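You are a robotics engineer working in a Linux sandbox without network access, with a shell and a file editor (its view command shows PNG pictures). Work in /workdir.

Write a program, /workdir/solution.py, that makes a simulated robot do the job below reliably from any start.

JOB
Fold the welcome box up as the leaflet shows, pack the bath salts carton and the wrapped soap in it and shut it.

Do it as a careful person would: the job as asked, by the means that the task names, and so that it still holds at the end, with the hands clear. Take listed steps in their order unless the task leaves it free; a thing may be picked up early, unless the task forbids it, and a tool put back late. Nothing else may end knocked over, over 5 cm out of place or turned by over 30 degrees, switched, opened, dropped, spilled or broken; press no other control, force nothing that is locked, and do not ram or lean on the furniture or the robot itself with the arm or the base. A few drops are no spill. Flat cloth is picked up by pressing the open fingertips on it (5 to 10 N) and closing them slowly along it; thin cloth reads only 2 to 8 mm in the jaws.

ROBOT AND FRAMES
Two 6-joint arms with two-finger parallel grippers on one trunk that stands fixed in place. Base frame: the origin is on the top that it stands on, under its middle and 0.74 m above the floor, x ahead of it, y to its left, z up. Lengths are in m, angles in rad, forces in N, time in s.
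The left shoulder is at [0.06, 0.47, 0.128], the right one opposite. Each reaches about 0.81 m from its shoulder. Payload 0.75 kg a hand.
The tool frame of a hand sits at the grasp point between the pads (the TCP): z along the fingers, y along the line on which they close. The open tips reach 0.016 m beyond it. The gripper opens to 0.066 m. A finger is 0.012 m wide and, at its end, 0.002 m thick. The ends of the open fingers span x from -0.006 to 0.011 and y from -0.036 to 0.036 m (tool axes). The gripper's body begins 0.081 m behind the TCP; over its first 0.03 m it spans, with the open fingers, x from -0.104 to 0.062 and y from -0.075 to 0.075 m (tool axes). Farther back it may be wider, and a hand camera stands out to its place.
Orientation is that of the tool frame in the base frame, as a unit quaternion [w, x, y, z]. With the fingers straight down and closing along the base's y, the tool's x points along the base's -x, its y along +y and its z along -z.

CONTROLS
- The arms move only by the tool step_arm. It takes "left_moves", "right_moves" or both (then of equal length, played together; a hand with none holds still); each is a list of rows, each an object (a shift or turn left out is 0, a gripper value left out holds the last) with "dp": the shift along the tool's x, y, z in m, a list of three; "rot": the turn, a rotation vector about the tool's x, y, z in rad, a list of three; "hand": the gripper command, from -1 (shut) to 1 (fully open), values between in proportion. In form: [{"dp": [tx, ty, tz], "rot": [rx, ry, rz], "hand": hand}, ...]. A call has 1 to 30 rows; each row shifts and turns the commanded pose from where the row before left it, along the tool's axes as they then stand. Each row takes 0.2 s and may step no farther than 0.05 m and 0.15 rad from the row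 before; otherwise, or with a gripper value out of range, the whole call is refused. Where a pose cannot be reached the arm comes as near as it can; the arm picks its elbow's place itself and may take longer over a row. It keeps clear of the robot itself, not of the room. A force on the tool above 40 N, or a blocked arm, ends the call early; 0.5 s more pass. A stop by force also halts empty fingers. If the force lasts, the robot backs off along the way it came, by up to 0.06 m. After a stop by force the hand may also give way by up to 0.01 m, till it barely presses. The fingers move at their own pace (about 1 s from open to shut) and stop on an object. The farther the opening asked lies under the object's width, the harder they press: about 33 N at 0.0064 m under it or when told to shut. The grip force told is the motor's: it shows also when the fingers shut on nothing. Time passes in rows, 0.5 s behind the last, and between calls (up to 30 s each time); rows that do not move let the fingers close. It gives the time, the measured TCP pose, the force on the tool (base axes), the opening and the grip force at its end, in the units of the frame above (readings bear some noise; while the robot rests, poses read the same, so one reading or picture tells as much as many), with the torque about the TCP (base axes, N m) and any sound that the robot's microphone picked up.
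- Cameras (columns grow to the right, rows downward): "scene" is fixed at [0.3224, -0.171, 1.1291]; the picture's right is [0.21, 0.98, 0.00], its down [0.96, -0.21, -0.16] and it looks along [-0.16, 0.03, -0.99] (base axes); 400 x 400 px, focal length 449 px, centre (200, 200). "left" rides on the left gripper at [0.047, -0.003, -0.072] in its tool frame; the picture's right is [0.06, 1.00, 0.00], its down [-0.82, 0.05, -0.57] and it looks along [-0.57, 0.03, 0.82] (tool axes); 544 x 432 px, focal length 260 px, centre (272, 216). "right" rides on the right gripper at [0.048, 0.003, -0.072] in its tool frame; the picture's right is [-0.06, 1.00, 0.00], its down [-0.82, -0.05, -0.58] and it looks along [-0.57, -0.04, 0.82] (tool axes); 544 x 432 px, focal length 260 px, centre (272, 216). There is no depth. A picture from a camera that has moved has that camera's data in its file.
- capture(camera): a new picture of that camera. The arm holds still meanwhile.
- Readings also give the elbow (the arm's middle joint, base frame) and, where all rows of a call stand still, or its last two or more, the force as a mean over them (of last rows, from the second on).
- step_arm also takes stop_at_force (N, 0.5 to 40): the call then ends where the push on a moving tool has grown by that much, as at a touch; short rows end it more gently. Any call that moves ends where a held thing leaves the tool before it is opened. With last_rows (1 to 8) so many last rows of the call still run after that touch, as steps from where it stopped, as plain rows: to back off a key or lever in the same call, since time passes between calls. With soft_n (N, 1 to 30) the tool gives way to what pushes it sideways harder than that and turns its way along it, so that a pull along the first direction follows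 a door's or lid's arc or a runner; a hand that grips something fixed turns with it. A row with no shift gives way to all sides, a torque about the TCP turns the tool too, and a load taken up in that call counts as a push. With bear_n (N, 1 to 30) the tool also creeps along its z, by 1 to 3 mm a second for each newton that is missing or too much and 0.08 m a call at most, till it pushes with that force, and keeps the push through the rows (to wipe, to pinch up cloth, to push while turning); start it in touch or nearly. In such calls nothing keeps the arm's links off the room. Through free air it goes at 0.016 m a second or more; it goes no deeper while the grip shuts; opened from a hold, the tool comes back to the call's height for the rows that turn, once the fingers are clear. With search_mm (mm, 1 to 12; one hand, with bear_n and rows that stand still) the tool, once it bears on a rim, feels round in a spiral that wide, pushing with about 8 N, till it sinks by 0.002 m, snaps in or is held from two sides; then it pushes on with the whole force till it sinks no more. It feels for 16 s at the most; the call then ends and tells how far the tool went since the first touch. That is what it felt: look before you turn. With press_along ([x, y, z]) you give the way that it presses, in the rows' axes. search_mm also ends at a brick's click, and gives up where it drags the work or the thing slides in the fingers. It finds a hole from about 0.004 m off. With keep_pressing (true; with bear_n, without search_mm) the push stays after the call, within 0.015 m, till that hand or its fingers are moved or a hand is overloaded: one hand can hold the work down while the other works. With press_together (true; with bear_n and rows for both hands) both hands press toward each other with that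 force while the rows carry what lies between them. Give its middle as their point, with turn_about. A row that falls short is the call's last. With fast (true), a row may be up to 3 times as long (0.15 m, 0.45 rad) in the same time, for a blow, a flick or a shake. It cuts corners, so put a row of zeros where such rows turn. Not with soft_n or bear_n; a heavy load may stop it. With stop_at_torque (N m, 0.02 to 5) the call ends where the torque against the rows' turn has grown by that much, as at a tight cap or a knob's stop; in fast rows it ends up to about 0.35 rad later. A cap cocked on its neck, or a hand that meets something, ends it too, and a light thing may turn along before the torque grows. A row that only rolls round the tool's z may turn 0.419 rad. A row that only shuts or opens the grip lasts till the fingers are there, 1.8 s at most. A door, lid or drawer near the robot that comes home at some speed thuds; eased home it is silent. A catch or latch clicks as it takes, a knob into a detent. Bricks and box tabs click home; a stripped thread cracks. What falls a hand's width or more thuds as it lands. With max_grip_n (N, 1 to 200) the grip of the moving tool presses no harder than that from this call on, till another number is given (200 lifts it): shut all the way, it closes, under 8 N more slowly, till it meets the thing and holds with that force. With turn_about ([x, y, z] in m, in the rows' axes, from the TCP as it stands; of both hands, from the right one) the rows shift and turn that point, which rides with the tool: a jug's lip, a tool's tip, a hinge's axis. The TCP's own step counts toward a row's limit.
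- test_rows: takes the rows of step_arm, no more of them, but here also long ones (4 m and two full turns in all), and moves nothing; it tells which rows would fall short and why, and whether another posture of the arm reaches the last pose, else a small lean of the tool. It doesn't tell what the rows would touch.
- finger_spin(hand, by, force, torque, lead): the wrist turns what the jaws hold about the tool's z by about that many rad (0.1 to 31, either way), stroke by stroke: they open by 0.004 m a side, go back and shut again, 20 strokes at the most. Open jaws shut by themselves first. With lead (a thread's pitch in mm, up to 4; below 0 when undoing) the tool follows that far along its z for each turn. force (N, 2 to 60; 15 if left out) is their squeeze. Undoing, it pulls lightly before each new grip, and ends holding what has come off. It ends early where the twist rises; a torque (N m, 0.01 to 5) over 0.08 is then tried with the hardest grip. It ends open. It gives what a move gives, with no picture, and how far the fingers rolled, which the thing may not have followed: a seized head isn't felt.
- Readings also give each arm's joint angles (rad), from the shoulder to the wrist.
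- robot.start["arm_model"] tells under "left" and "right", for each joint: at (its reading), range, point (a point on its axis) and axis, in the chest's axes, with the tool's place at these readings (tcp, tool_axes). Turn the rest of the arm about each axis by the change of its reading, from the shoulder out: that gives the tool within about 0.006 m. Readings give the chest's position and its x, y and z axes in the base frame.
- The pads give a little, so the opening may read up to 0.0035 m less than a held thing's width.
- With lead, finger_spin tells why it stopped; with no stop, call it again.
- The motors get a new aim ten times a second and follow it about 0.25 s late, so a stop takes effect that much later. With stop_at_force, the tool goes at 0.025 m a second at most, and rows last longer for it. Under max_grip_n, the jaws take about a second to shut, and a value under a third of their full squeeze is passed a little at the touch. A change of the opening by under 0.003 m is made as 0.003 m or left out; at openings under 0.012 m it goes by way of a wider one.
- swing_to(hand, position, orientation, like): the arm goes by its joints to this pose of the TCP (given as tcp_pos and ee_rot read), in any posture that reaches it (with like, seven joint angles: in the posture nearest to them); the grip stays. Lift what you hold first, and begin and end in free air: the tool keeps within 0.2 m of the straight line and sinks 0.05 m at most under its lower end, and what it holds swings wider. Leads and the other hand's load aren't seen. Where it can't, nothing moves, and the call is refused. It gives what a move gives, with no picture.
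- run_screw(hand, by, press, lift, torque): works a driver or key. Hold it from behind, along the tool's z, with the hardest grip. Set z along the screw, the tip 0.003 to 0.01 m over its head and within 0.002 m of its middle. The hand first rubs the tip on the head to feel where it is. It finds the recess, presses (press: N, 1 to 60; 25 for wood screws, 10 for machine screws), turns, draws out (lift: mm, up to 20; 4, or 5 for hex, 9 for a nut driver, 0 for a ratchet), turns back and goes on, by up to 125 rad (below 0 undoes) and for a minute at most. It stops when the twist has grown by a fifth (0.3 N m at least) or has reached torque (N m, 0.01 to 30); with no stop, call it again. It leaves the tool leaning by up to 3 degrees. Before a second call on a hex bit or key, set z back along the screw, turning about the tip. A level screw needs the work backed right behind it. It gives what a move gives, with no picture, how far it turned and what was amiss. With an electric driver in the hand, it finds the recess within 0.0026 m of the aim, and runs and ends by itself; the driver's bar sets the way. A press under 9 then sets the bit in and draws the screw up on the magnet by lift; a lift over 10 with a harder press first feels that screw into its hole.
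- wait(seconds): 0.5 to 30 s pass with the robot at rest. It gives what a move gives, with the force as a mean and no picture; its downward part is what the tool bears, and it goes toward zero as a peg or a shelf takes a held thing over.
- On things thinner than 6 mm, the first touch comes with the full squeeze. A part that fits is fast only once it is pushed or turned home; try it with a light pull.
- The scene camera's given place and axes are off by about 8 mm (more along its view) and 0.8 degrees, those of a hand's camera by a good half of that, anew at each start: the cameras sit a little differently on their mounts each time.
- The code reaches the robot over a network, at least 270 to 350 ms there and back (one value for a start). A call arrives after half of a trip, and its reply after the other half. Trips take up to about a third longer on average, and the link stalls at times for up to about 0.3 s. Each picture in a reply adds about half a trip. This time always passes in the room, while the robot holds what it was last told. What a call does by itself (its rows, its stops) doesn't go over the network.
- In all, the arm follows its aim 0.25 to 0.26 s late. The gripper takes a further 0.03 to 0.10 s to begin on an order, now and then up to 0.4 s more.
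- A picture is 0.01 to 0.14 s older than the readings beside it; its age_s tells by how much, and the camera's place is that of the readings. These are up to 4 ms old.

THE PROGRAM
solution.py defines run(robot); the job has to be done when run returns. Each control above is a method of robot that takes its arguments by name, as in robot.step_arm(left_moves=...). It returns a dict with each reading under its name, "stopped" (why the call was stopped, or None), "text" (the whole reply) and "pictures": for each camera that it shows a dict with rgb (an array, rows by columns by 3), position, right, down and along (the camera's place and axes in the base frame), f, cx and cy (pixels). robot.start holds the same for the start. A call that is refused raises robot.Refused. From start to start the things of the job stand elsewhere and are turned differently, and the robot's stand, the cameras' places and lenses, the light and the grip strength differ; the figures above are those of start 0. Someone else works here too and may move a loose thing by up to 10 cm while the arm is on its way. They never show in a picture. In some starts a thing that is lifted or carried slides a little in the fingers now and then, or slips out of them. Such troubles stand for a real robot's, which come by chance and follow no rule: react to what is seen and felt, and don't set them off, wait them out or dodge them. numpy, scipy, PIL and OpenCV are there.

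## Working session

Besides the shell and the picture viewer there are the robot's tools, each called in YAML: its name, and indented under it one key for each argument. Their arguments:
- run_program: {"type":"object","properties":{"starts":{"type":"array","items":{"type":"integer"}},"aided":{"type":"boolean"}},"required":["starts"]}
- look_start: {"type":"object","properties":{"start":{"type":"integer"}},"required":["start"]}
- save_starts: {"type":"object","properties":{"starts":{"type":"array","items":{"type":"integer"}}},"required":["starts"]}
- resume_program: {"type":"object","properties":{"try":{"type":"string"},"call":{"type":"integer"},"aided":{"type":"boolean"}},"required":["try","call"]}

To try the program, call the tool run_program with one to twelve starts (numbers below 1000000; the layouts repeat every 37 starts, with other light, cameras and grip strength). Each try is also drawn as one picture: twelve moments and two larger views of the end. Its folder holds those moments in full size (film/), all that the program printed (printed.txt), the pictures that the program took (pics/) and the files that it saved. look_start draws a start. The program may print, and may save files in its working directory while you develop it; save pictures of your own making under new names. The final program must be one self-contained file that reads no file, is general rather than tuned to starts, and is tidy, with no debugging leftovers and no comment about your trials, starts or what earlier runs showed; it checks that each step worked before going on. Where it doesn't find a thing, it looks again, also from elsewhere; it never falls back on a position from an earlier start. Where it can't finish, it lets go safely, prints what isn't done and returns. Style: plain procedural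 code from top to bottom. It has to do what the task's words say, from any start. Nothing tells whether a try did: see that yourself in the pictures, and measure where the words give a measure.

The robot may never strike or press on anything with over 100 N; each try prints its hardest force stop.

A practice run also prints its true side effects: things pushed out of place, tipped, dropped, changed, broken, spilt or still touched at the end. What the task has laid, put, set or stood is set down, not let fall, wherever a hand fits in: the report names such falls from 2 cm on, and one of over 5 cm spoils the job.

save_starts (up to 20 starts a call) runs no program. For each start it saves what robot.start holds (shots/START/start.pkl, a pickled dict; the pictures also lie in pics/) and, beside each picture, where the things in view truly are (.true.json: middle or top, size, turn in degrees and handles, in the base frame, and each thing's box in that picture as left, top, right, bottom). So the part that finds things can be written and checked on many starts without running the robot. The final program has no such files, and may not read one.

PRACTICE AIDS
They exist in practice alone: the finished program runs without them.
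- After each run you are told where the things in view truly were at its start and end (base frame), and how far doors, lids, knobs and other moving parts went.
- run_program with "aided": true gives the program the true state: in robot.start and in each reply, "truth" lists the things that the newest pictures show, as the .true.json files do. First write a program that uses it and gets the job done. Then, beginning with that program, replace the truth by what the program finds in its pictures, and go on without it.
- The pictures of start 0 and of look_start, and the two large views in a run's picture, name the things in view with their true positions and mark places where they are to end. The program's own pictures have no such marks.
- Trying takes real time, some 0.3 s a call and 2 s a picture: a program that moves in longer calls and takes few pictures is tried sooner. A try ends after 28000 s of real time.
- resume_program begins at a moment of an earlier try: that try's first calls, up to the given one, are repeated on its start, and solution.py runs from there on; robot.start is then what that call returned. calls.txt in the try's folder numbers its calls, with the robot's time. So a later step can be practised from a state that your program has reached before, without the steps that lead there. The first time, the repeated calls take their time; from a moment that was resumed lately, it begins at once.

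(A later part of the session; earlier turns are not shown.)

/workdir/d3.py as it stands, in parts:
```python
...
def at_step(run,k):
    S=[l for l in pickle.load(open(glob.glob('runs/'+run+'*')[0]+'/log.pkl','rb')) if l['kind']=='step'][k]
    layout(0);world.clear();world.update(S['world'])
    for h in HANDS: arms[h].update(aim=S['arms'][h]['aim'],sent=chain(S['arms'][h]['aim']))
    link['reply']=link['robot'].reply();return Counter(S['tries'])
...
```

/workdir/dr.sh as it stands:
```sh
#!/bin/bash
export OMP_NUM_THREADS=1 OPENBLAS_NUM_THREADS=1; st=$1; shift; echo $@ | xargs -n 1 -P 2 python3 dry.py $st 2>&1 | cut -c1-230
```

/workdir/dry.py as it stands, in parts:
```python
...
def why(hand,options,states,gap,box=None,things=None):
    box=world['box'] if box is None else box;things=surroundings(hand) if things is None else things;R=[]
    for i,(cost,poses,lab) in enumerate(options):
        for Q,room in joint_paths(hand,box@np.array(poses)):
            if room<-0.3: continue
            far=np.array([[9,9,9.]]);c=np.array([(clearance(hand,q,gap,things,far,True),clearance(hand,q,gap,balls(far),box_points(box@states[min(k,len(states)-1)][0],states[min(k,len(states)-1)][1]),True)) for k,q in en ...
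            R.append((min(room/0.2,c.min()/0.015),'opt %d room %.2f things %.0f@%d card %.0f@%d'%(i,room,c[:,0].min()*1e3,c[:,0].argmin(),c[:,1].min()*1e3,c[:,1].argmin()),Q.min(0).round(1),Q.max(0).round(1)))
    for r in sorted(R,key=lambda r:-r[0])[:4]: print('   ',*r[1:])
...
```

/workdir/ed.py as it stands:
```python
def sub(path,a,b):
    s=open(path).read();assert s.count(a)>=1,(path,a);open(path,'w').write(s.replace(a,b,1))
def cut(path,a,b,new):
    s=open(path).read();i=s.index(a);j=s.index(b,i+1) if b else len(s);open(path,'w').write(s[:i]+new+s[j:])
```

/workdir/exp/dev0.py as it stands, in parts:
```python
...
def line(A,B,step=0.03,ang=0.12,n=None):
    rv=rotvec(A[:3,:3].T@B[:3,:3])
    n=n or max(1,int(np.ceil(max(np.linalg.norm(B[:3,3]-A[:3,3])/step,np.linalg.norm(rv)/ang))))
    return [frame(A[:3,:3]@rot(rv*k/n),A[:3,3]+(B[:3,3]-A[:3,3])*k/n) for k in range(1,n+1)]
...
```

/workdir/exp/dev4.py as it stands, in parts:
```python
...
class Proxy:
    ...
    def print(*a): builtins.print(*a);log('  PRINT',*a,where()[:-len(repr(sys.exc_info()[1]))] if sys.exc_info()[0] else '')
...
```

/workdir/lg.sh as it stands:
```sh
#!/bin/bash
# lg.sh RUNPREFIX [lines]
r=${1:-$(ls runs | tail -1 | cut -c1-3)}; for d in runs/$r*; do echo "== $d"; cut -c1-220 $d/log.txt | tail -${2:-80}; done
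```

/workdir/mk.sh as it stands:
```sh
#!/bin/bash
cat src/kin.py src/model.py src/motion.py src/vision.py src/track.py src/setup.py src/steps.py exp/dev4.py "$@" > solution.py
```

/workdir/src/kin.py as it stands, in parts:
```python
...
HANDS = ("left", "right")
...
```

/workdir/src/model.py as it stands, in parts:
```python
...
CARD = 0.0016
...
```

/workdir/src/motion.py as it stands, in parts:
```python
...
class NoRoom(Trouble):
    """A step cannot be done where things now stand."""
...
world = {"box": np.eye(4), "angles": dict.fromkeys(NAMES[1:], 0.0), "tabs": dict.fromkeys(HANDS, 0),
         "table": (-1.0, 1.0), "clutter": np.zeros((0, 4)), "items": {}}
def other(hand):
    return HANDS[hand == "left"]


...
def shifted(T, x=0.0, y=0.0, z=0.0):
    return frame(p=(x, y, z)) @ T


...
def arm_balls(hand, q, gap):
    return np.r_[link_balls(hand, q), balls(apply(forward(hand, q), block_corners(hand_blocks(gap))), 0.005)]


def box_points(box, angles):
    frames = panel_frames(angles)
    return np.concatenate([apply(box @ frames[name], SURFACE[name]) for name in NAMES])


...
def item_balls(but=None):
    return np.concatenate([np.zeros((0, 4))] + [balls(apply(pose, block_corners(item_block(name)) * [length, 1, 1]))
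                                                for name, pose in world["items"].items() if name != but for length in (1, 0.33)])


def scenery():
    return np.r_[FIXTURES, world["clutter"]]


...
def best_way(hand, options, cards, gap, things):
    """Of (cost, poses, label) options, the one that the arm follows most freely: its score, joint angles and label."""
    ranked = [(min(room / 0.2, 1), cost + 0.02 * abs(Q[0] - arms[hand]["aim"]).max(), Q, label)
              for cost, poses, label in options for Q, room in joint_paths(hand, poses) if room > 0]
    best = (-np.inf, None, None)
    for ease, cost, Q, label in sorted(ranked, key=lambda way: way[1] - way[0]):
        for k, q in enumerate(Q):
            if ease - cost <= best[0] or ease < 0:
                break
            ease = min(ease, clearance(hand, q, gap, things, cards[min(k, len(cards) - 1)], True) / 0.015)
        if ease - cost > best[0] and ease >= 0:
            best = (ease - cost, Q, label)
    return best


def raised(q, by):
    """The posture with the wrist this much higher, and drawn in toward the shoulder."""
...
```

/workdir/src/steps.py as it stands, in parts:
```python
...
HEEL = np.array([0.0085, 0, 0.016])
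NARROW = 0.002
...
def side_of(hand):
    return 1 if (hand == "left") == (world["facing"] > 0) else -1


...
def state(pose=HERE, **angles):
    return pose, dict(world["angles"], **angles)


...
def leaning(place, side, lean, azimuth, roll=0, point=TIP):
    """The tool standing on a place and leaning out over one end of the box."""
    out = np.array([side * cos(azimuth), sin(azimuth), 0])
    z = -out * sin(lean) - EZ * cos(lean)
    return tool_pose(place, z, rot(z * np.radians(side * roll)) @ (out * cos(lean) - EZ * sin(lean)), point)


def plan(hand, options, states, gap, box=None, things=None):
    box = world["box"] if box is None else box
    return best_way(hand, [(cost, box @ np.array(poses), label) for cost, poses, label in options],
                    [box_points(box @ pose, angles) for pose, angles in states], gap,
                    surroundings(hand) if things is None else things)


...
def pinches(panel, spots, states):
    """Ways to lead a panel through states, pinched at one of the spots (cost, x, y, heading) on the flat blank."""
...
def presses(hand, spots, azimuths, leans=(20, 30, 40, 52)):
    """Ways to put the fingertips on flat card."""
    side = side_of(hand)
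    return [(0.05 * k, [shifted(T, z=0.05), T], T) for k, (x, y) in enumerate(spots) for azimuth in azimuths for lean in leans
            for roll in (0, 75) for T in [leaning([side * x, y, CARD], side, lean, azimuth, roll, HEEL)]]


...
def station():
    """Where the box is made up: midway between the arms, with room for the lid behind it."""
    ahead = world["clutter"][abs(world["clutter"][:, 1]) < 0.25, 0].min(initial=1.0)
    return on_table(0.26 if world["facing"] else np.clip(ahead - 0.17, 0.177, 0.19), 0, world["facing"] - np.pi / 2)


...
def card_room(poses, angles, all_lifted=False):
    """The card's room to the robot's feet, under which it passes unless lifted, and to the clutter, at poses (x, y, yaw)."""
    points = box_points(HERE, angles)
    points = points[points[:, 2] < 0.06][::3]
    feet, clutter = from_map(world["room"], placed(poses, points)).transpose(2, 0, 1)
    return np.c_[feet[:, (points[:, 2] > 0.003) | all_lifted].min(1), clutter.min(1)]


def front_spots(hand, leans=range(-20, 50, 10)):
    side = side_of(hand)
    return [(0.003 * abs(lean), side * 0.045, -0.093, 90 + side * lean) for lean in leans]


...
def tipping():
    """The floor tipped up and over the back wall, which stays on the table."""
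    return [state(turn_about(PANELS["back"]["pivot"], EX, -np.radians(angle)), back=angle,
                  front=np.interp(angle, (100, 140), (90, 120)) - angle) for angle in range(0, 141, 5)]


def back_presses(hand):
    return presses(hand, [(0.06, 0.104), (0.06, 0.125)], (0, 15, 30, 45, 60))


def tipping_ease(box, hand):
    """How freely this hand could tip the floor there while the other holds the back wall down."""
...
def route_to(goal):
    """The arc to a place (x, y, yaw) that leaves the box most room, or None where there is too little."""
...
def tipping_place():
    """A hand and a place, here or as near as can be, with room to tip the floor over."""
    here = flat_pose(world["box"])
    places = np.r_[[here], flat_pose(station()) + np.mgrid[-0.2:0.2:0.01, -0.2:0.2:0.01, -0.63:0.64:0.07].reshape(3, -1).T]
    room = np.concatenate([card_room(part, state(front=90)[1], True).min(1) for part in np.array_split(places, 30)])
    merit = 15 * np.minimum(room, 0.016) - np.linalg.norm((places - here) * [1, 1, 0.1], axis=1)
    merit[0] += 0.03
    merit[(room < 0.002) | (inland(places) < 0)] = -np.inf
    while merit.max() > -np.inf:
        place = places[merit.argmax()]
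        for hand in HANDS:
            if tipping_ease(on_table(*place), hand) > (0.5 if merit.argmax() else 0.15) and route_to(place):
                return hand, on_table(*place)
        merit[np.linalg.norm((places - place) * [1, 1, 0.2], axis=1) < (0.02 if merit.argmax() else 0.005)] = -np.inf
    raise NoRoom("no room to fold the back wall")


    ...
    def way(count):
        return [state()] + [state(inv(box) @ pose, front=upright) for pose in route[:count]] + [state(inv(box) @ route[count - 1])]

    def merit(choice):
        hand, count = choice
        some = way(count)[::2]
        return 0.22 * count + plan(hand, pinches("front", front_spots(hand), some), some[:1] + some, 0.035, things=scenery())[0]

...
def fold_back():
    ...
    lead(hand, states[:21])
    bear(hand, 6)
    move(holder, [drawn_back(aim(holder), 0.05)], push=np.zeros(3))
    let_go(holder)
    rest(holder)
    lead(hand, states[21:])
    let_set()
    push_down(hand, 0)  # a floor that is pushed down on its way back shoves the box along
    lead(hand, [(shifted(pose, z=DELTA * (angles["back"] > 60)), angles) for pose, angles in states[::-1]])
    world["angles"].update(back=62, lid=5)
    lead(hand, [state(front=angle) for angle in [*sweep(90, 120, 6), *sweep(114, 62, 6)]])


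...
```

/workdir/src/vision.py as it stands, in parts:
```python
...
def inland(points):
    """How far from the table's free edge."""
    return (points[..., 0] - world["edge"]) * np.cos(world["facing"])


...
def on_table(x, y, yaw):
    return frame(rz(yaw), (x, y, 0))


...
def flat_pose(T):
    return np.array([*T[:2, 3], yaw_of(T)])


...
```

resume_program:
  try: "071_start150"
  call: 172
  aided: true

```text
start 150: the program ran to its end; ended at 388 s after 88 calls; force stops 0; side effects: none; picture: runs/073_start150/film.png
truly, at the start (base frame, m): welcome box middle [0.056, -0.204, 0.001], turned -58.0 degrees; bath salts carton middle [0.2, 0.104, 0.009], turned 129.0 degrees; welcome box inside top [0.059, -0.202, 0.002], turned -58.0 degrees; wrapped soap middle [0.361, 0.076, 0.009], turned 6.0 degrees; leaflet middle [0.495, -0.205, 0.133], turned -102.0 degrees; guest shampoo miniature middle [0.44, 0.25, 0.028], turned 171.0 degrees; welcome box right inner wall middle [0.149, -0.353, 0.001], turned to 0.0 degrees (shut 90.0, open 0.0); welcome box right lid wing middle [0.252, -0.198, 0.001], turned to 0.0 degrees (shut 90.0, open 0.0); welcome box right back ear middle [0.184, -0.252, 0.001], turned to 0.0 degrees (shut 90.0, open 0.0); welcome box right wall top middle [0.133, -0.327, 0.001], turned to 0.0 degrees (shut 90.0, open 0.0); welcome box right outer wall middle [0.117, -0.301, 0.001], turned to -0.0 degrees (shut 90.0, open 0.0); welcome box lid middle [0.198, -0.115, 0.001], turned to -0.0 degrees (shut 90.0, open 0.0); welcome box right front ear middle [0.043, -0.34, 0.001], turned to -0.0 degrees (shut 90.0, open 0.0); welcome box back wall middle [0.128, -0.159, 0.001], turned to -0.0 degrees (shut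 90.0, open 0.0); welcome box tuck flap middle [0.266, -0.073, 0.001], turned to -0.0 degrees (shut 90.0, open 0.0)
truly, at the end (base frame, m): welcome box middle [0.079, -0.145, 0.001], turned -117.0 degrees; bath salts carton middle [0.322, 0.223, 0.009], turned 131.0 degrees; welcome box inside top [0.082, -0.147, 0.002], turned -117.0 degrees; wrapped soap middle [0.242, 0.318, 0.009], turned 7.0 degrees; welcome box right front ear middle [-0.033, -0.209, 0.024], turned to 0.0 degrees (shut 90.0, open 0.0); welcome box right lid wing middle [0.119, -0.277, 0.107], turned to 0.5 degrees (shut 90.0, open 0.0); welcome box right wall top middle [0.013, -0.275, 0.002], turned to 0.1 degrees (shut 90.0, open 0.0); welcome box right inner wall middle [-0.001, -0.302, 0.002], turned to -0.1 degrees (shut 90.0, open 0.0); welcome box right outer wall middle [0.027, -0.247, 0.001], turned to 0.6 degrees (shut 90.0, open 0.0); welcome box left front ear middle [0.066, -0.017, 0.024], turned to 1.1 degrees (shut 90.0, open 0.0); welcome box front wall middle [0.016, -0.113, 0.025], turned to 57.3 degrees (shut 90.0, open 0.0); welcome box right back ear middle [0.089, -0.272, 0.026], turned to 0.7 degrees (shut 90.0, open 0.0); welcome box tuck flap middle [0.186, -0.2, 0.182], turned to 0.2 degrees (shut 90.0, open 0.0); welcome box lid middle [0.164, -0.189, 0.106], turned to 4.8 degrees (shut 90.0, open 0.0); welcome box left lid wing middle [0.209, -0.101, 0.107], turned to 1.0 degrees (shut 90.0, open 0.0); welcome box left inner wall middle [0.159, 0.011, 0.002], turned to 0.0 degrees (shut 90.0, open 0.0)
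truly, parts that move: welcome box right inner wall turns from 90 (shut) to 0 (open) degrees: 0 at the start, -3.7 to 0 on the way, -0.1 at the end; welcome box right lid wing turns from 90 (shut) to 0 (open) degrees: 0 at the start, 0 to 0.6 on the way, 0.5 at the end; welcome box right back ear turns from 90 (shut) to 0 (open) degrees: 0 at the start, -0.4 to 0.8 on the way, 0.7 at the end; welcome box right wall top turns from 90 (shut) to 0 (open) degrees: 0 at the start, -4.1 to 0.1 on the way, 0.1 at the end; welcome box right outer wall turns from 90 (shut) to 0 (open) degrees: -0 at the start, -8.2 to 1.3 on the way, 0.6 at the end; welcome box lid turns from 90 (shut) to 0 (open) degrees: -0 at the start, -0 to 13.5 on the way, 4.8 at the end; welcome box right front ear turns from 90 (shut) to 0 (open) degrees: -0 at the start, -0 to -0 on the way, 0 at the end; welcome box back wall turns from 90 (shut) to 0 (open) degrees: -0 at the start, -0.1 to 140.7 on the way, 66.9 at the end
```

```bash
cd /workdir && ./lg.sh 073 40
```

```text
== runs/073_start150
173 #0 back wall up t=284 cpu=1 p0
199     back 30 front 60 e[-3. -0.] F-2 F=67@[-44.  87.] B=10@[86.  8.] L=14@[169.   1.] T=0@[249.   1.] box [ 7. 37.] p4
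202     back 65 front 25 e[-8.  3.] F2 F=34@[  1. 135.] B=48@[87.  7.] L=10@[169.   2.] T=0@[250.   2.] box [29. 59.] p6
205     back 100 front -10 e[-5.  1.] F6 F=-4@[ 70. 142.] B=95@[86.  2.] L=1@[169.   2.] T=0@[250.   2.] box [63. 58.] p8
213     back 115 front -14 e[ 4. -2.] F8 F=-15@[111. 129.] B=116@[85.  1.] L=3@[169.   4.] T=0@[249.   8.] box [82. 51.] p10
216     back 130 front -18 e[ 2. -5.] F4 F=-20@[139. 109.] B=133@[81.  1.] L=3@[165.   4.] T=0@[245.   8.] box [91. 42.] p12
219     back 140 front -20 e[ 0. -3.] F2 F=-23@[156.  95.] B=141@[80.  2.] L=3@[164.   1.] T=0@[245.   2.] box [97. 37.] p14
224     back 130 front -18 e[-0. -2.] F-1 F=-19@[139. 115.] B=127@[80.  4.] L=6@[164.   2.] T=0@[243.   2.] box [89. 48.] p16
227     back 115 front -14 e[ 0. -1.] F-2 F=-14@[109. 135.] B=112@[83.  4.] L=6@[166.   4.] T=0@[246.   6.] box [79. 57.] p18
230     back 100 front -10 e[-1.  1.] F-2 F=-8@[ 74. 145.] B=94@[87.  4.] L=5@[170.   3.] box [66. 62.] p20
233     back 85 front 5 e[0. 0.] F-1 F=4@[ 46. 145.] B=83@[82.  3.] L=5@[165.   3.] box [50. 61.] p22
236     back 70 front 20 e[-0.  1.] F2 F=13@[ 16. 139.] B=77@[69.  2.] L=5@[151.   6.] box [28. 57.] p24
239     back 55 front 35 e[-1.  2.] F3 F=33@[-12. 123.] B=68@[76.  6.] L=5@[157.  25.] box [18. 48.] p26
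242     back 40 front 50 e[-1.  2.] F3 F=48@[-33. 104.] B=67@[76. 13.] L=5@[149.  52.] box [ 8. 38.] p28
245     back 25 front 65 e[0. 2.] F3 F=63@[-47.  79.] B=67@[75. 19.] L=5@[135.  77.] box [ 3. 26.] p30
248     back 10 front 80 e[0. 0.] F3 F=79@[-56.  50.] B=67@[71. 25.] L=5@[113.  96.] box [-1. 11.] p32
251     back 0 front 90 e[1. 1.] F2 F=88@[-57.  31.] B=67@[67. 27.] L=5@[ 97. 105.] box [-1.  2.] p34
260   look 0.55 (80,-145,-117) err(0,-0,-0) F=58/57 B=69
260 #1 box between the arms t=386 cpu=5 p37
260 stopped
```

```bash
cd /workdir && sed -i 's/z=DELTA \*/z=0.004 */' src/steps.py && ./mk.sh && ./lg.sh 071_start141 40; cat d3.py; sed -n 1,80p dry.py
```

```text
== runs/071_start141
188   look 0.49 (-55,-213,-122) err(0,0,0) F=0/0
188 #6 front wall up t=290 cpu=41 p53
204   look 0.49 (-55,-212,-122) err(-0,1,1) F=55/56
204 #7 back wall up t=321 cpu=44 p58
220   look 0.54 (62,-157,-123) err(0,2,1) F=54/55 B=0/0
220 #8 back wall up t=352 cpu=50 p63
220   PRINT back wall up: no room to fold the back wall do_job fold_back tipping_place 
225   look 0.54 (62,-157,-122) err(0,2,1) F=54/55 B=0/0
225 #9 back wall up t=383 cpu=77 p66
225   PRINT back wall up: no room to fold the back wall do_job fold_back tipping_place 
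230   look 0.54 (62,-157,-123) err(0,2,1) F=54/55 B=0/0
230 #10 back wall up t=413 cpu=104 p69
230   PRINT back wall up: no room to fold the back wall do_job fold_back tipping_place 
235   look 0.54 (61,-157,-123) err(0,1,1) F=54/55 B=0/0
235 #11 back wall up t=446 cpu=133 p72
235   PRINT back wall up: no room to fold the back wall do_job fold_back tipping_place 
240   look 0.54 (62,-157,-123) err(-0,1,1) F=54/55 B=0/0
240 #12 back wall up t=477 cpu=161 p75
240   PRINT back wall up: no room to fold the back wall do_job fold_back tipping_place 
245   look 0.54 (61,-157,-123) err(0,1,1) F=54/55 B=0/0
245 #13 back wall up t=509 cpu=189 p78
245   PRINT back wall up: no room to fold the back wall do_job fold_back tipping_place 
250   look 0.54 (62,-157,-123) err(-0,1,1) F=54/55 B=0/0
250 #14 back wall up t=539 cpu=215 p81
250   PRINT back wall up: no room to fold the back wall do_job fold_back tipping_place 
255   look 0.53 (61,-157,-123) err(0,1,1) F=54/55 B=0/0
255 #15 back wall up t=571 cpu=244 p84
255   PRINT back wall up: no room to fold the back wall do_job fold_back tipping_place 
260   look 0.54 (62,-157,-123) err(-0,1,1) F=54/55 B=0/0
260 #16 back wall up t=601 cpu=270 p87
260   PRINT back wall up: no room to fold the back wall do_job fold_back tipping_place 
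265   look 0.54 (62,-157,-123) err(-0,1,1) F=54/55 B=0/0
265 #17 back wall up t=631 cpu=296 p90
265   PRINT back wall up: no room to fold the back wall do_job fold_back tipping_place 
268   look 0.54 (62,-157,-123) err(-0,1,1) F=54/55 B=0/0
268 #18 back wall up t=631 cpu=322 p93
268   PRINT back wall up: no room to fold the back wall do_job fold_back tipping_place 
271   look 0.54 (62,-157,-123) err(-0,1,1) F=54/55 B=0/0
271 #19 back wall up t=631 cpu=348 p96
271 stopped
__name__='x';exec(open('dry.py').read())
def at_step(run,k):
    S=[l for l in pickle.load(open(glob.glob('runs/'+run+'*')[0]+'/log.pkl','rb')) if l['kind']=='step'][k]
    layout(0);world.clear();world.update(S['world'])
    for h in HANDS: arms[h].update(aim=S['arms'][h]['aim'],sent=chain(S['arms'][h]['aim']))
    link['reply']=link['robot'].reply();return Counter(S['tries'])
exec(sys.argv[1])
exec(open('lib.py').read())
import traceback
class Refused(Exception): pass
class Fake:
    Refused=Refused
    def __init__(s): s.t=0
    def reply(s):
        r={'stopped':None,'text':''}
        for h in HANDS:
            q=arms[h]['aim'];T=forward(h,q);x,y,z,w=Rotation.from_matrix(T[:3,:3]).as_quat()
            m=min((q-JOINT_RANGE[:,0]).min(),(JOINT_RANGE[:,1]-q).min())
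            if m<0: OUT.append('LIMIT%s'%h[0])
            r.update({h+'_tcp_pos':T[:3,3],h+'_ee_rot':[w,x,y,z],h+'_joint angles':np.insert(q*JOINT_SIGNS[h],2,0),h+'_contact_force':-arms[h]['push'],h+'_finger_gap':0.006 if arms[h]['gap']==0.0025 else max(arms[h]['gap'],0.0015),h+'_grasp_force':15})
        return r
    def step_arm(s,**k):
        s.t+=0.9+0.2*len(list(k.values())[0]);r=s.reply()
        if any(arms[h]['gap']==0.0045 for h in HANDS): r['text']='click'
        return r
    def swing_to(s,**k): s.t+=2.5;return s.reply()
    def wait(s,seconds): s.t+=seconds;return s.reply()
def layout(s,rng=None):
    T=truth(s);b=T['welcome box'];A=b['yaw']<0
    for h in HANDS: arms[h].update({'aim':REST[h].copy(),'sent':chain(REST[h]),'gap':FULL_GAP,'at work':False,'push':np.zeros(3)});arms[h].pop('holds',None)
    world.clear();world.update(angles=dict.fromkeys(NAMES[1:],0.),tabs=dict.fromkeys(HANDS,0),items={},box=on_table(*b['centre'][:2],np.radians(b['yaw'])),facing=0. if A else np.pi)
    world['edge']=EDGE[s];world['table']=sorted([world['edge'],world['edge']+2*np.cos(world['facing'])])
    l=T.get('leaflet',{'centre':[-0.18,0.1],'yaw':90});L=on_table(*l['centre'][:2],np.radians(l['yaw']+90))@frame(p=(-0.094,0,0))
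    face = leaflet_points(np.linspace(-1, 1, 21), np.linspace(0, 1, 12));back = leaflet_points((-1, 1), np.linspace(0, 2, 12)) * [1, 1, 0]
    sh=[t for k,t in T.items() if 'sham' in k];c=sh[0]['centre'] if sh else ((0.42,0.28) if A else (-0.12,-0.33))
    world['clutter']=np.r_[balls(apply(L,np.r_[face,back]),0.008),[(*c[:2],0.008,0.022),(*c[:2],0.043,0.022)]]
    for n in ITEMS: world['items'][n]=frame(rz(np.radians(T[n]['yaw'])),[*T[n]['centre'][:2],ITEMS[n][2]/2])
    map_room();link['robot']=Fake();link['reply']=link['robot'].reply()
try: EDGE=pickle.load(open('edges.pkl','rb'))
except FileNotFoundError:
    EDGE={}
    for s in range(37):
        st=start(s);link['reply']=st;wood_tones.clear()
        for h in HANDS: take_up_pose(h)
        try: EDGE[s]=find_table_edge([make_view('scene',st['pictures']['scene'])],0. if truth(s)['welcome box']['yaw']<0 else np.pi)
        except Trouble: EDGE[s]=None
    pickle.dump(EDGE,open('edges.pkl','wb'));print(EDGE)
OUT=[]
take_view=lambda c:None;agreement=lambda *a:1;fit_box=lambda *a:None;find_block=lambda v,c,s,near,*a:(near,1)
_ap=approach
def approach(hand,options,states,gap,*a,**k):
    e=plan(hand,options,states,gap,*a,**k)[0]
    if e<-0.2: OUT.append('%s%.2f'%(hand[0],e))
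    if e==-np.inf: D['fail']=(hand,options,states,gap,snapshot())
    return _ap(hand,options,states,gap,*a,**k)
def why(hand,options,states,gap,box=None,things=None):
    box=world['box'] if box is None else box;things=surroundings(hand) if things is None else things;R=[]
    for i,(cost,poses,lab) in enumerate(options):
        for Q,room in joint_paths(hand,box@np.array(poses)):
            if room<-0.3: continue
            far=np.array([[9,9,9.]]);c=np.array([(clearance(hand,q,gap,things,far,True),clearance(hand,q,gap,balls(far),box_points(box@states[min(k,len(states)-1)][0],states[min(k,len(states)-1)][1]),True)) for k,q in enumerate(Q)])
            R.append((min(room/0.2,c.min()/0.015),'opt %d room %.2f things %.0f@%d card %.0f@%d'%(i,room,c[:,0].min()*1e3,c[:,0].argmin(),c[:,1].min()*1e3,c[:,1].argmin()),Q.min(0).round(1),Q.max(0).round(1)))
    for r in sorted(R,key=lambda r:-r[0])[:4]: print('   ',*r[1:])
SN={'raise_front':'RF','fold_back':'FB','carry':'C','square_front':'SF','fold_front_ear':'fe','fold_back_ear':'be','fold_side':'S','pack':'P','fold_wing':'w','fold_tuck':'T','squeeze_wing':'q','shut_lid':'L'}
def go(s,stop=None,verbose=False,prep=None):
    layout(s);OUT.clear();tries=Counter();t=time.time()
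    if prep: prep()
    try:
        while step:=next_step(tries):
            name,folds,action,*a=step;tries[name]+=1;n=SN.get(action.__name__,action.__name__)
            if n==stop: break
            OUT.append(n);B=world['box'];I=dict(world['items'])
            if tries[name]>7: raise Trouble('loop')
            action(*a)
            for h in HANDS: let_go(h)
            if B is not world['box']: OUT[-1]+='(%.0f,%.0f,%.0f)'%(*world['box'][:2,3]*100,np.degrees(yaw_of(world['box'])))
            for k in I:
                if I[k] is not world['items'][k] and n!='P': OUT[-1]+='[%s %.0f,%.0f]'%(k[0],*world['items'][k][:2,3]*100)
            look(folds)
    except Trouble as e:
        OUT.append('FAIL '+' '.join(f.name for f in traceback.extract_tb(sys.exc_info()[2])[1:])+': '+str(e))
        if verbose and 'fail' in D: why(*D.pop('fail')[:4])
    print(s,' '.join(OUT),'| %.0fs cpu %.0f'%(link['robot'].t,time.time()-t),flush=True)
if __name__=='__main__':
    for s in sys.argv[2:]: go(int(s),sys.argv[1],True)
```

```bash
cd /workdir && cat > /tmp/t1.py <<'E'
t=at_step('071_start141',8)
here=flat_pose(world['box']);print(here,world['edge'],flat_pose(station()))
print('room here',card_room(here[None],state(front=90)[1],True), [round(tipping_ease(world['box'],h),2) for h in HANDS])
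places = flat_pose(station()) + np.mgrid[-0.2:0.2:0.01, -0.2:0.2:0.01, -0.63:0.64:0.07].reshape(3, -1).T
room = np.concatenate([card_room(part, state(front=90)[1], True).min(1) for part in np.array_split(places, 30)])
ok=(room>0.002)&(inland(places)>0);print(ok.sum())
P=places[ok];R=room[ok];d=np.linalg.norm((P-here)*[1,1,.1],axis=1);o=np.argsort(d-15*np.minimum(R,.016))
done=[]
for i in o:
    if any(np.linalg.norm((P[i]-p)*[1,1,.2])<0.02 for p in done): continue
    done.append(P[i]);t0=time.time()
    print((P[i]*[1e3,1e3,57.3]).round(),'%.0f'%(R[i]*1e3),[round(tipping_ease(on_table(*P[i]),h),2) for h in HANDS],bool(route_to(P[i])),'%.1fs'%(time.time()-t0))
    if len(done)>25: break
im=np.full((900,900,3),255,np.uint8);px=lambda p:(int(450-p[1]*900),int(700-p[0]*900))
for b in scenery():
    if b[2]<0.06: cv2.circle(im,px(b),int(b[3]*900),(90,90,90),1)
for p in box_points(world['box'],world['angles']): cv2.circle(im,px(p),2,(0,0,200),-1)
for p in box_points(station(),world['angles']): cv2.circle(im,px(p),1,(0,200,0),-1)
for p in P: cv2.circle(im,px(p),2,(200,0,0),-1)
for b in item_balls(): cv2.circle(im,px(b),3,(200,0,200),-1)
cv2.line(im,px((world['edge'],.5)),px((world['edge'],-.5)),(0,0,0));cv2.imwrite('v/a.png',im)
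E
python3 d3.py "exec(open('/tmp/t1.py').read())"
```

```text
[ 0.062 -0.157 -2.139] -0.131 [ 0.177  0.    -1.571]
room here [[0.027 0.009]] [-inf, -0.02]
1003
[  57. -160. -126.] 17 [-inf, 0.03] True 0.4s
[  57. -180. -122.] 13 [-inf, 0.03] True 0.3s
[  57. -130. -126.] 14 [-inf, 0.01] True 0.3s
[  37. -170. -122.] 10 [-inf, 0.08] True 0.3s
[  37. -150. -126.] 9 [-inf, 0.08] True 0.3s
[  57. -160. -118.] 7 [-inf, 0.36] True 0.4s
[  77. -170. -126.] 6 [-inf, -inf] True 0.3s
[  67. -110. -126.] 8 [-inf, -inf] True 0.2s
[  37. -190. -118.] 6 [-inf, 0.08] True 0.3s
[127.  40. -58.] 20 [-inf, -inf] False 0.2s
[117.  60. -62.] 23 [-inf, -inf] False 0.2s
[117.  60. -54.] 21 [-inf, -inf] False 0.2s
[137.  60. -58.] 22 [-inf, -inf] False 0.2s
[107.  70. -70.] 15 [0.34, -inf] False 0.5s
[137.  70. -66.] 23 [-inf, -inf] False 0.2s
[107.  80. -62.] 23 [0.1, -inf] False 0.4s
[107.  90. -74.] 19 [0.46, -inf] False 0.4s
[137.  20. -54.] 13 [-inf, -inf] False 0.2s
[ 97.  80. -54.] 17 [-inf, -inf] False 0.2s
[127.  80. -58.] 36 [-inf, -inf] False 0.2s
[127.  90. -70.] 31 [0.43, -inf] False 0.4s
[147.  90. -74.] 16 [0.03, -inf] False 0.4s
[147.  80. -58.] 21 [-inf, -inf] False 0.2s
[ 97. 100. -66.] 20 [0.58, -inf] False 0.4s
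[127. 100. -78.] 16 [0.32, -inf] False 0.5s
[147.  90. -66.] 18 [0.27, -inf] False 0.5s
```

View /workdir/v/a.png

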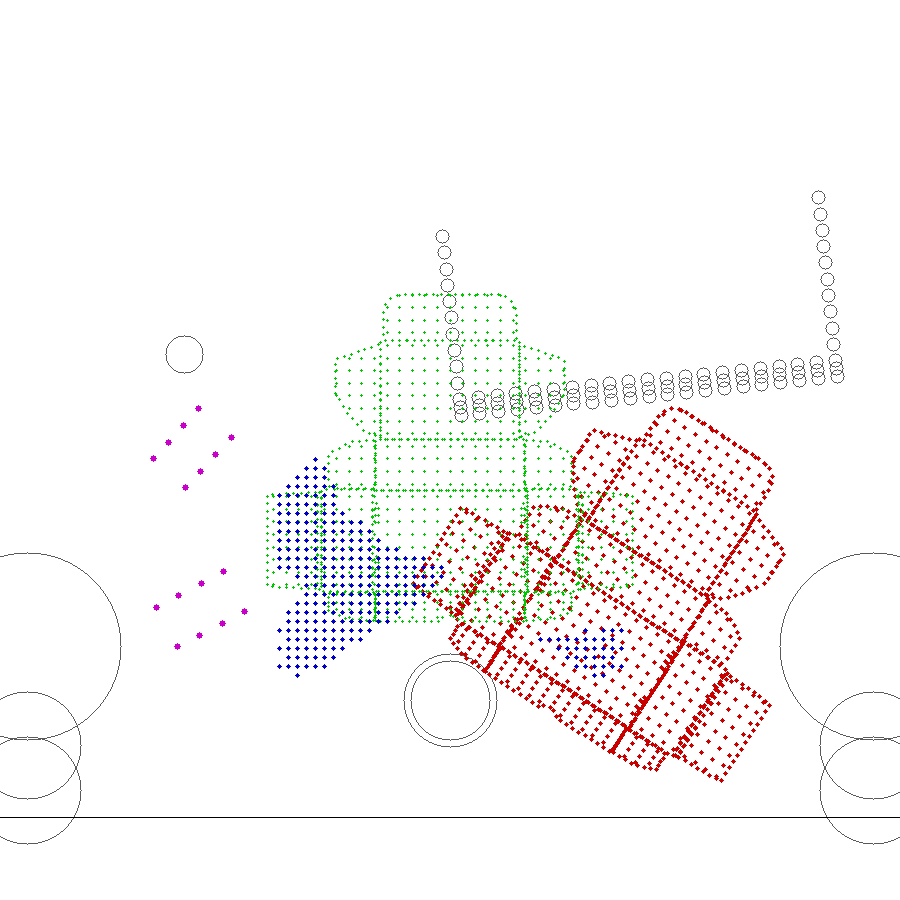

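```bash
cd /workdir && cat > /tmp/t2.py <<'E'
t=at_step('071_start141',8)
for p in ([.057,-.16,-126],[.057,-.16,-118],[.057,-.16,-122],[.047,-.15,-122]):
    box=on_table(p[0],p[1],np.radians(p[2]));hand='right'
    states, things = [state()] + tipping()[::4], scenery()
    o=pinches("front", front_spots(hand), states)
    ease,Q,_=plan(hand,o,states[:1]+states,0.035,box,things);print(p,ease,card_room(flat_pose(box)[None],state(front=90)[1],True))
    why(hand,o,states[:1]+states,0.035,box,things)
    things = np.concatenate([things] + [arm_balls(hand, q, 0) for q in Q[2:8]])
    print(plan(other(hand), back_presses(other(hand)), states[1:7:5], NARROW, box, things)[0])
    why(other(hand), back_presses(other(hand)), states[1:7:5], NARROW, box, things)
E
python3 d3.py "exec(open('/tmp/t2.py').read())" | cut -c1-150
```

```text
[0.057, -0.16, -126] 0.26693631527503464 [[0.017 0.021]]
    opt 7 room 0.12 things 5@0 card 36@1 [ 0.4 -0.6  1.6 -0.4  0.8 -0.7] [2.1 0.4 2.5 0.6 1.6 1.2]
    opt 9 room -0.03 things 27@1 card 35@1 [ 0.2 -0.8  1.7 -0.5  0.8 -0.8] [2.2 0.4 2.6 0.7 1.6 1.4]
    opt 11 room -0.16 things 33@1 card 33@5 [ 0.  -0.9  1.8 -0.7  0.8 -0.9] [2.3 0.4 2.7 0.8 1.5 1.7]
    opt 13 room -0.28 things 33@1 card 21@8 [-0.2 -1.   1.9 -1.   0.7 -1.1] [2.4 0.4 2.8 0.9 1.5 2.1]
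0.026067909977602333
    opt 47 room 0.17 things 1@1 card 1@1 [-1.1  1.   0.8 -1.   1.   0.1] [-1.1  1.   0.8 -0.9  1.   0.2]
    opt 47 room 0.01 things 1@1 card 1@1 [-1.1  1.   0.8  2.2 -1.  -3. ] [-1.1  1.   0.8  2.2 -1.  -2.9]
    opt 45 room 0.06 things 17@1 card 1@1 [-1.2  1.1  0.5 -0.7  1.1 -0.2] [-1.2  1.1  0.6 -0.6  1.2 -0.1]
    opt 45 room 0.00 things 17@1 card 1@1 [-1.2  1.1  0.5  2.5 -1.2  3. ] [-1.2  1.1  0.6  2.5 -1.1  3. ]
[0.057, -0.16, -118] 0.9556649672521174 [[0.016 0.006]]
    opt 7 room 0.22 things 25@1 card 36@1 [ 0.4 -0.5  1.7 -0.5  0.8 -0.7] [2.2 0.4 2.4 0.6 1.6 1.2]
    opt 9 room 0.07 things 35@1 card 35@1 [ 0.3 -0.6  1.8 -0.6  0.7 -0.9] [2.3 0.3 2.5 0.7 1.5 1.3]
    opt 5 room 0.37 things -1@0 card 37@1 [ 0.5 -0.4  1.6 -0.3  1.  -0.6] [2.1 0.4 2.3 0.5 1.7 1.1]
    opt 11 room -0.07 things 33@1 card 33@2 [ 0.2 -0.8  2.  -0.8  0.7 -1. ] [2.4 0.3 2.6 0.8 1.4 1.6]
0.3875103540341296
    opt 53 room 0.09 things 17@1 card 17@1 [-1.2  1.1  0.5 -0.7  1.2 -0. ] [-1.2  1.1  0.6 -0.7  1.3  0. ]
    opt 47 room 0.33 things 1@1 card 1@1 [-1.1  0.8  1.1 -1.1  0.8  0.2] [-1.1  0.9  1.1 -1.   0.8  0.3]
    opt 47 room 0.07 things 1@1 card 1@1 [-1.1  0.8  1.1  2.1 -0.8 -3. ] [-1.1  0.9  1.1  2.1 -0.8 -2.9]
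    opt 15 room 0.16 things 1@1 card 1@1 [-1.1  0.9  0.9  2.1 -1.1 -2.9] [-1.1  1.   1.   2.2 -1.  -2.8]
[0.057, -0.16, -122] 0.7874082160249757 [[0.024 0.013]]
    opt 7 room 0.17 things 15@1 card 36@1 [ 0.4 -0.6  1.7 -0.4  0.8 -0.7] [2.2 0.4 2.4 0.6 1.6 1.2]
    opt 9 room 0.02 things 35@1 card 35@1 [ 0.3 -0.7  1.8 -0.6  0.7 -0.8] [2.3 0.4 2.6 0.7 1.5 1.3]
    opt 11 room -0.12 things 33@1 card 33@9 [ 0.1 -0.8  1.9 -0.8  0.7 -1. ] [2.4 0.3 2.7 0.8 1.5 1.7]
    opt 5 room 0.32 things -13@0 card 37@1 [ 0.5 -0.4  1.6 -0.3  1.  -0.6] [2.1 0.5 2.3 0.5 1.7 1.1]
0.07553181055898638
    opt 47 room 0.26 things 1@1 card 1@1 [-1.1  0.9  1.  -1.   0.9  0.1] [-1.1  1.   1.  -1.   0.9  0.2]
    opt 47 room 0.05 things 1@1 card 1@1 [-1.1  0.9  1.   2.1 -0.9 -3. ] [-1.1  1.   1.   2.2 -0.9 -2.9]
    opt 15 room 0.12 things 1@1 card 1@1 [-1.1  1.   0.7  2.2 -1.2 -2.9] [-1.1  1.1  0.8  2.2 -1.2 -2.8]
    opt 15 room 0.15 things 1@1 card 1@1 [-1.1  1.   0.7 -1.   1.2  0.2] [-1.1  1.1  0.8 -0.9  1.2  0.3]
[0.047, -0.15, -122] 0.7013021385851073 [[0.01  0.023]]
    opt 7 room 0.18 things 11@1 card 36@1 [ 0.4 -0.5  1.6 -0.4  0.8 -0.6] [2.2 0.4 2.5 0.6 1.6 1.2]
    opt 9 room 0.03 things 33@1 card 35@1 [ 0.3 -0.7  1.7 -0.6  0.7 -0.7] [2.3 0.4 2.6 0.7 1.6 1.3]
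    opt 11 room -0.10 things 33@1 card 33@1 [ 0.2 -0.8  1.8 -0.7  0.7 -0.9] [2.4 0.4 2.7 0.8 1.5 1.7]
    opt 5 room 0.33 things -11@1 card 37@1 [ 0.5 -0.4  1.5 -0.3  1.  -0.6] [2.1 0.5 2.3 0.5 1.7 1.1]
0.07698399165069283
    opt 15 room 0.22 things 1@1 card 1@1 [-1.1  0.9  0.9 -1.   1.1  0.3] [-1.1  1.   0.9 -0.9  1.2  0.4]
    opt 15 room 0.18 things 1@1 card 1@1 [-1.1  0.9  0.9  2.2 -1.2 -2.9] [-1.1  1.   0.9  2.2 -1.1 -2.8]
    opt 47 room 0.09 things 1@1 card 1@1 [-1.2  0.8  1.1  2.1 -0.9 -3. ] [-1.2  0.9  1.1  2.2 -0.8 -2.8]
    opt 47 room 0.31 things 1@1 card 1@1 [-1.2  0.8  1.1 -1.1  0.8  0.2] [-1.2  0.9  1.1 -1.   0.9  0.3]
```

```bash
cd /workdir && cat > /tmp/t2.py <<'E'
t=at_step('071_start141',8)
for p in ([.057,-.16,-118],[.057,-.16,-122],[.047,-.15,-122],[.057,-.18,-122]):
    box=on_table(p[0],p[1],np.radians(p[2]));hand='right'
    states, things = [state()] + tipping()[::4], scenery()
    o=pinches("front", front_spots(hand), states)
    ease,Q,_=plan(hand,o,states[:1]+states,0.035,box,things);print(p,ease)
    things = np.concatenate([things] + [arm_balls(hand, q, 0) for q in Q[2:8]]);R=[];side=side_of('left')
    for (x,y),az,lean,roll in product([(0.06,0.104),(0.06,0.125),(0.07,0.104)],(0,15,30,45,60),(40,46,52,58),(-75,-40,0,40,60,75,110)):
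        T=leaning([side*x,y,CARD],side,lean,az,roll,HEEL)
        R.append((round(plan('left',[(0,[shifted(T,z=0.05),T],T)],states[1:7:5],NARROW,box,things)[0],2),x,y,az,lean,roll))
    print(sorted(R)[::-1][:8])
E
python3 d3.py "exec(open('/tmp/t2.py').read())"
```

```text
[0.057, -0.16, -118] 0.9556649672521174
[(0.68, 0.06, 0.125, 15, 46, 75), (0.59, 0.06, 0.125, 15, 46, 60), (0.44, 0.06, 0.125, 15, 40, 75), (0.43, 0.06, 0.125, 15, 40, 60), (0.14, 0.06, 0.125, 15, 52, 40), (0.11, 0.06, 0.125, 0, 46, 75), (0.1, 0.06, 0.104, 15, 46, 75), (0.08, 0.06, 0.125, 0, 52, 75)]
[0.057, -0.16, -122] 0.7874082160249757
[(0.11, 0.06, 0.125, 0, 46, 75), (0.1, 0.06, 0.104, 15, 46, 75), (0.08, 0.06, 0.125, 0, 52, 75), (0.08, 0.06, 0.104, 15, 52, 75), (0.05, 0.07, 0.104, 15, 46, 75), (0.03, 0.06, 0.125, 0, 40, 75), (0.02, 0.06, 0.125, 0, 52, 60), (0.02, 0.06, 0.125, 0, 46, 60)]
[0.047, -0.15, -122] 0.7013021385851073
[(0.59, 0.06, 0.125, 15, 46, 60), (0.57, 0.06, 0.125, 15, 46, 75), (0.24, 0.06, 0.125, 15, 52, 40), (0.21, 0.06, 0.125, 15, 52, 60), (0.11, 0.06, 0.125, 0, 46, 75), (0.1, 0.06, 0.104, 15, 46, 75), (0.08, 0.07, 0.104, 15, 52, 75), (0.08, 0.06, 0.125, 0, 52, 75)]
[0.057, -0.18, -122] 0.46888457313950543
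[(0.11, 0.06, 0.125, 0, 46, 75), (0.08, 0.06, 0.125, 0, 52, 75), (0.03, 0.06, 0.125, 0, 40, 75), (0.02, 0.06, 0.125, 0, 52, 60), (0.02, 0.06, 0.125, 0, 46, 60), (-0.01, 0.06, 0.125, 0, 40, 60), (-0.02, 0.06, 0.104, 15, 52, 75), (-inf, 0.07, 0.104, 60, 58, 110)]
```

```bash
cd /workdir && python3 - <<'E'
from ed import *
sub('src/steps.py','''    while merit.max() > -np.inf:
        place = places[merit.argmax()]
        for hand in HANDS:
            if tipping_ease(on_table(*place), hand) > (0.5 if merit.argmax() else 0.15) and route_to(place):
                return hand, on_table(*place)
        merit[np.linalg.norm((places - place) * [1, 1, 0.2], axis=1) < (0.02 if merit.argmax() else 0.005)] = -np.inf
    raise NoRoom("no room to fold the back wall")
''','''    best = (-np.inf, None, None)
    while merit.max() > -np.inf and best[0] < 0.5:
        place, staying = places[merit.argmax()], merit.argmax() == 0
        box, route = on_table(*place), route_to(place)
        if route:
            best = max(best, *[(tipping_ease(box, hand) + 0.35 * staying, hand, box) for hand in HANDS], key=lambda way: way[0])
        judged = 0.005 if staying else 0.02 if route else 0.04
        merit[np.linalg.norm((places - place) * [1, 1, 0.2], axis=1) < judged] = -np.inf
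    if best[1] is None:
        raise NoRoom("no room to fold the back wall")
    return best[1:]
''')
sub('src/steps.py','''return presses(hand, [(0.06, 0.104), (0.06, 0.125)], (0, 15, 30, 45, 60))''','''return presses(hand, [(0.06, 0.104), (0.06, 0.125)], (0, 10, 20, 30, 45, 60), (20, 30, 39, 46, 52))''')
E
./mk.sh; cat > /tmp/t3.py <<'E'
rng=np.random.default_rng(0)
for k in (7,8):
  for n in range(6):
    t=at_step('071_start141',k);t0=time.time()
    if n: world['box']=world['box']@on_table(*rng.normal(0,[.005,.005,.03]))
    try: h,g=tipping_place();print(k,(flat_pose(world['box'])*[1e3,1e3,57.3]).round(),h,(flat_pose(g)*[1e3,1e3,57.3]).round(),'%.2f'%tipping_ease(g,h),card_room(flat_pose(g)[None],state(front=90)[1],True),'%.0fs'%(time.time()-t0))
    except Trouble as e: print(k,e,'%.0fs'%(time.time()-t0))
E
timeout 550 python3 d3.py "exec(open('/tmp/t3.py').read())"
```

```text
7 [ -55. -212. -122.] right [  27. -170. -122.] 0.58 [[0.004 0.044]] 3s
7 [ -56. -212. -120.] right [  27. -170. -122.] 0.58 [[0.004 0.044]] 3s
7 [ -58. -211. -121.] right [  27. -170. -122.] 0.58 [[0.004 0.044]] 3s
7 [ -55. -220. -123.] right [  27. -170. -122.] 0.58 [[0.004 0.044]] 3s
7 [ -55. -205. -121.] right [  27. -170. -122.] 0.58 [[0.004 0.044]] 3s
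7 [ -50. -202. -124.] right [  27. -170. -122.] 0.58 [[0.004 0.044]] 3s
8 [  62. -157. -123.] right [  57. -160. -118.] 0.80 [[0.016 0.007]] 3s
8 [  61. -152. -123.] right [  57. -150. -118.] 0.80 [[0.012 0.005]] 3s
8 [  65. -162. -123.] right [  57. -160. -118.] 0.80 [[0.016 0.007]] 3s
8 [  55. -161. -122.] right [  55. -161. -122.] 0.51 [[0.023 0.014]] 1s
8 [  60. -161. -124.] right [  57. -160. -118.] 0.80 [[0.016 0.007]] 3s
8 [  62. -152. -122.] right [  57. -150. -118.] 0.80 [[0.012 0.005]] 3s
```

```bash
cd /workdir && timeout 570 ./dr.sh - $(seq 0 36) > v/dry.txt; grep -v " L |" v/dry.txt; grep -c " L |" v/dry.txt; grep -E "^(30|33|17|2) " v/dry.txt | cut -c1-200
```

```text
37
2 RF[b 32,22] RF[w 24,32] RF(-8,-19,-58) RF FB(7,-16,-118) FB C(19,0,-90) SF fe be fe be S S P P w w T q q L | 1250s cpu 20
17 RF[b 13,-26] RF[w -1,-18] RF(32,-0,77) RF FB(34,0,70) C(26,0,90) SF fe be fe be S S P P w w T q q L | 1057s cpu 20
30 RF[b 6,26] RF[w 31,23] RF(-5,-21,-124) RF FB(6,-14,-118) FB C(18,-0,-90) SF fe be fe be S S P P w w T q q L | 1194s cpu 25
33 RF[b 1,18] RF[w 34,24] RF(-2,-21,-113) RF FB(7,-15,-118) FB C(19,0,-90) SF fe be fe be S S P P w w T q q L | 1170s cpu 23
```

```bash
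cd /workdir && grep -H -B1 -A1 "no longer" runs/071*/log.txt | cut -c1-150; grep -n "def find_block" -A42 src/vision.py
```

```text
runs/071_start141/log.txt-105 #2 front wall up t=167 cpu=27 p32
runs/071_start141/log.txt:112   PRINT front wall up: the bath salts carton is no longer where it was do_job raise_front clear_way set_aside put 
runs/071_start141/log.txt-121   look 0.53 (25,-163,-124) err(0,0,-0) F=0/0
--
runs/071_start146/log.txt-589 #17 wrapped soap packed wrapped soap t=1011 cpu=96 p113
runs/071_start146/log.txt:596   PRINT wrapped soap packed: the wrapped soap is no longer where it was do_job pack put 
runs/071_start146/log.txt-603   look 0.56 (192,-3,-89) err(0,0,-0)
--
runs/071_start147/log.txt-551 #16 wrapped soap packed wrapped soap t=984 cpu=89 p102
runs/071_start147/log.txt:558   PRINT wrapped soap packed: the wrapped soap is no longer where it was do_job pack put 
runs/071_start147/log.txt-565   look 0.55 (179,-20,-93) err(-0,-0,1)
--
runs/071_start147/log.txt-579 #18 wrapped soap packed wrapped soap t=1024 cpu=94 p113
runs/071_start147/log.txt:586   PRINT wrapped soap packed: the wrapped soap is no longer where it was do_job pack put 
runs/071_start147/log.txt-592   look 0.55 (179,-20,-93) err(-0,-1,1)
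224:def find_block(views, colour, size, near, reach, barred=None):
225-    """The pose of a block of this colour and size within reach of a pose, and how well it fits, up to 1."""
226-    rim = np.array([(u, v) for u in np.linspace(-1, 1, 5) for v in np.linspace(-1, 1, 4) if 1 in (abs(u), abs(v))])
227-    rings = np.array([(*spot, z) for offset in (-0.007, -0.002, 0.002, 0.007) for z in (-size[2] / 2, size[2] / 2)
228-                      for spot in rim * (size[:2] / 2 + offset)])
229-    maps = [item_map(view, colour) for view in views]
230-
231-    def score(poses):
232-        points = apply(near, placed(poses, rings))
233-        sums = sum(sample(image, project(view, points)) for view, image in zip(views, maps))
234-        shown = (sums[..., 0] / np.maximum(sums[..., 1], 1)).reshape(len(poses), 4, 2, -1)
235-        inner, outer = shown[:, :2].mean((1, 2, 3)), shown[:, 2:].min(2).mean((1, 2))
236-        allowed = barred is None or np.linalg.norm(points.mean(1) - barred, axis=1) > 0.05
237-        return np.minimum(inner, (inner - outer) / 2) * allowed
238-
239-    pose, fit = search(score, (0, 0, 0), (reach, reach, 1.4), (0.014, 0.014, 0.47), 5)
240-    return near @ on_table(*pose), fit
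241-
242-
243-# ---------------------------------------------------------------- calibrating on the flat blank
244-
245-def twist(T):
246-    return np.r_[rotvec(T[:3, :3]), T[:3, 3]]
247-
248-
249-def normals_in(view, points, along):
250-    pixels = project(view, points)
251-    run = project(view, points + 1e-4 * along) - pixels
252-    return pixels, run[..., ::-1] * [-1, 1] / (np.linalg.norm(run, axis=-1, keepdims=True) + 1e-12)
253-
254-
255-def fit_outline(view, box):
256-    """The camera's pose over the flat blank, from its outline, and a weight that tells how sure it is."""
257-    rgb = blur(view["rgb"], 0.8)
258-    grey = rgb[..., 1:].mean(2)
259-    bright, slope = np.percentile(grey, 97), np.dstack(slopes(grey))
260-    robot = (rgb[..., 0] < 0.5 * bright) & (rgb[..., 0] < 1.3 * rgb[..., 2] + 4)
261-    robot = cv2.dilate(cv2.morphologyEx(robot.astype(np.uint8), cv2.MORPH_OPEN, np.ones((7, 7))), np.ones((9, 9)))
262-    usable = np.pad(1 - robot[3:-3, 3:-3], 3).astype(np.float32)
263-    points, along = EDGES["place"][FREE_EDGE] + EZ * CARD / 2, EDGES["along"][FREE_EDGE]
264-    first = inv(box) @ view["T"]
265-    view = dict(view, T=first)
266-    stay = np.diag([0.06 ** -2] * 3 + [0.02 ** -2] * 3)
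```

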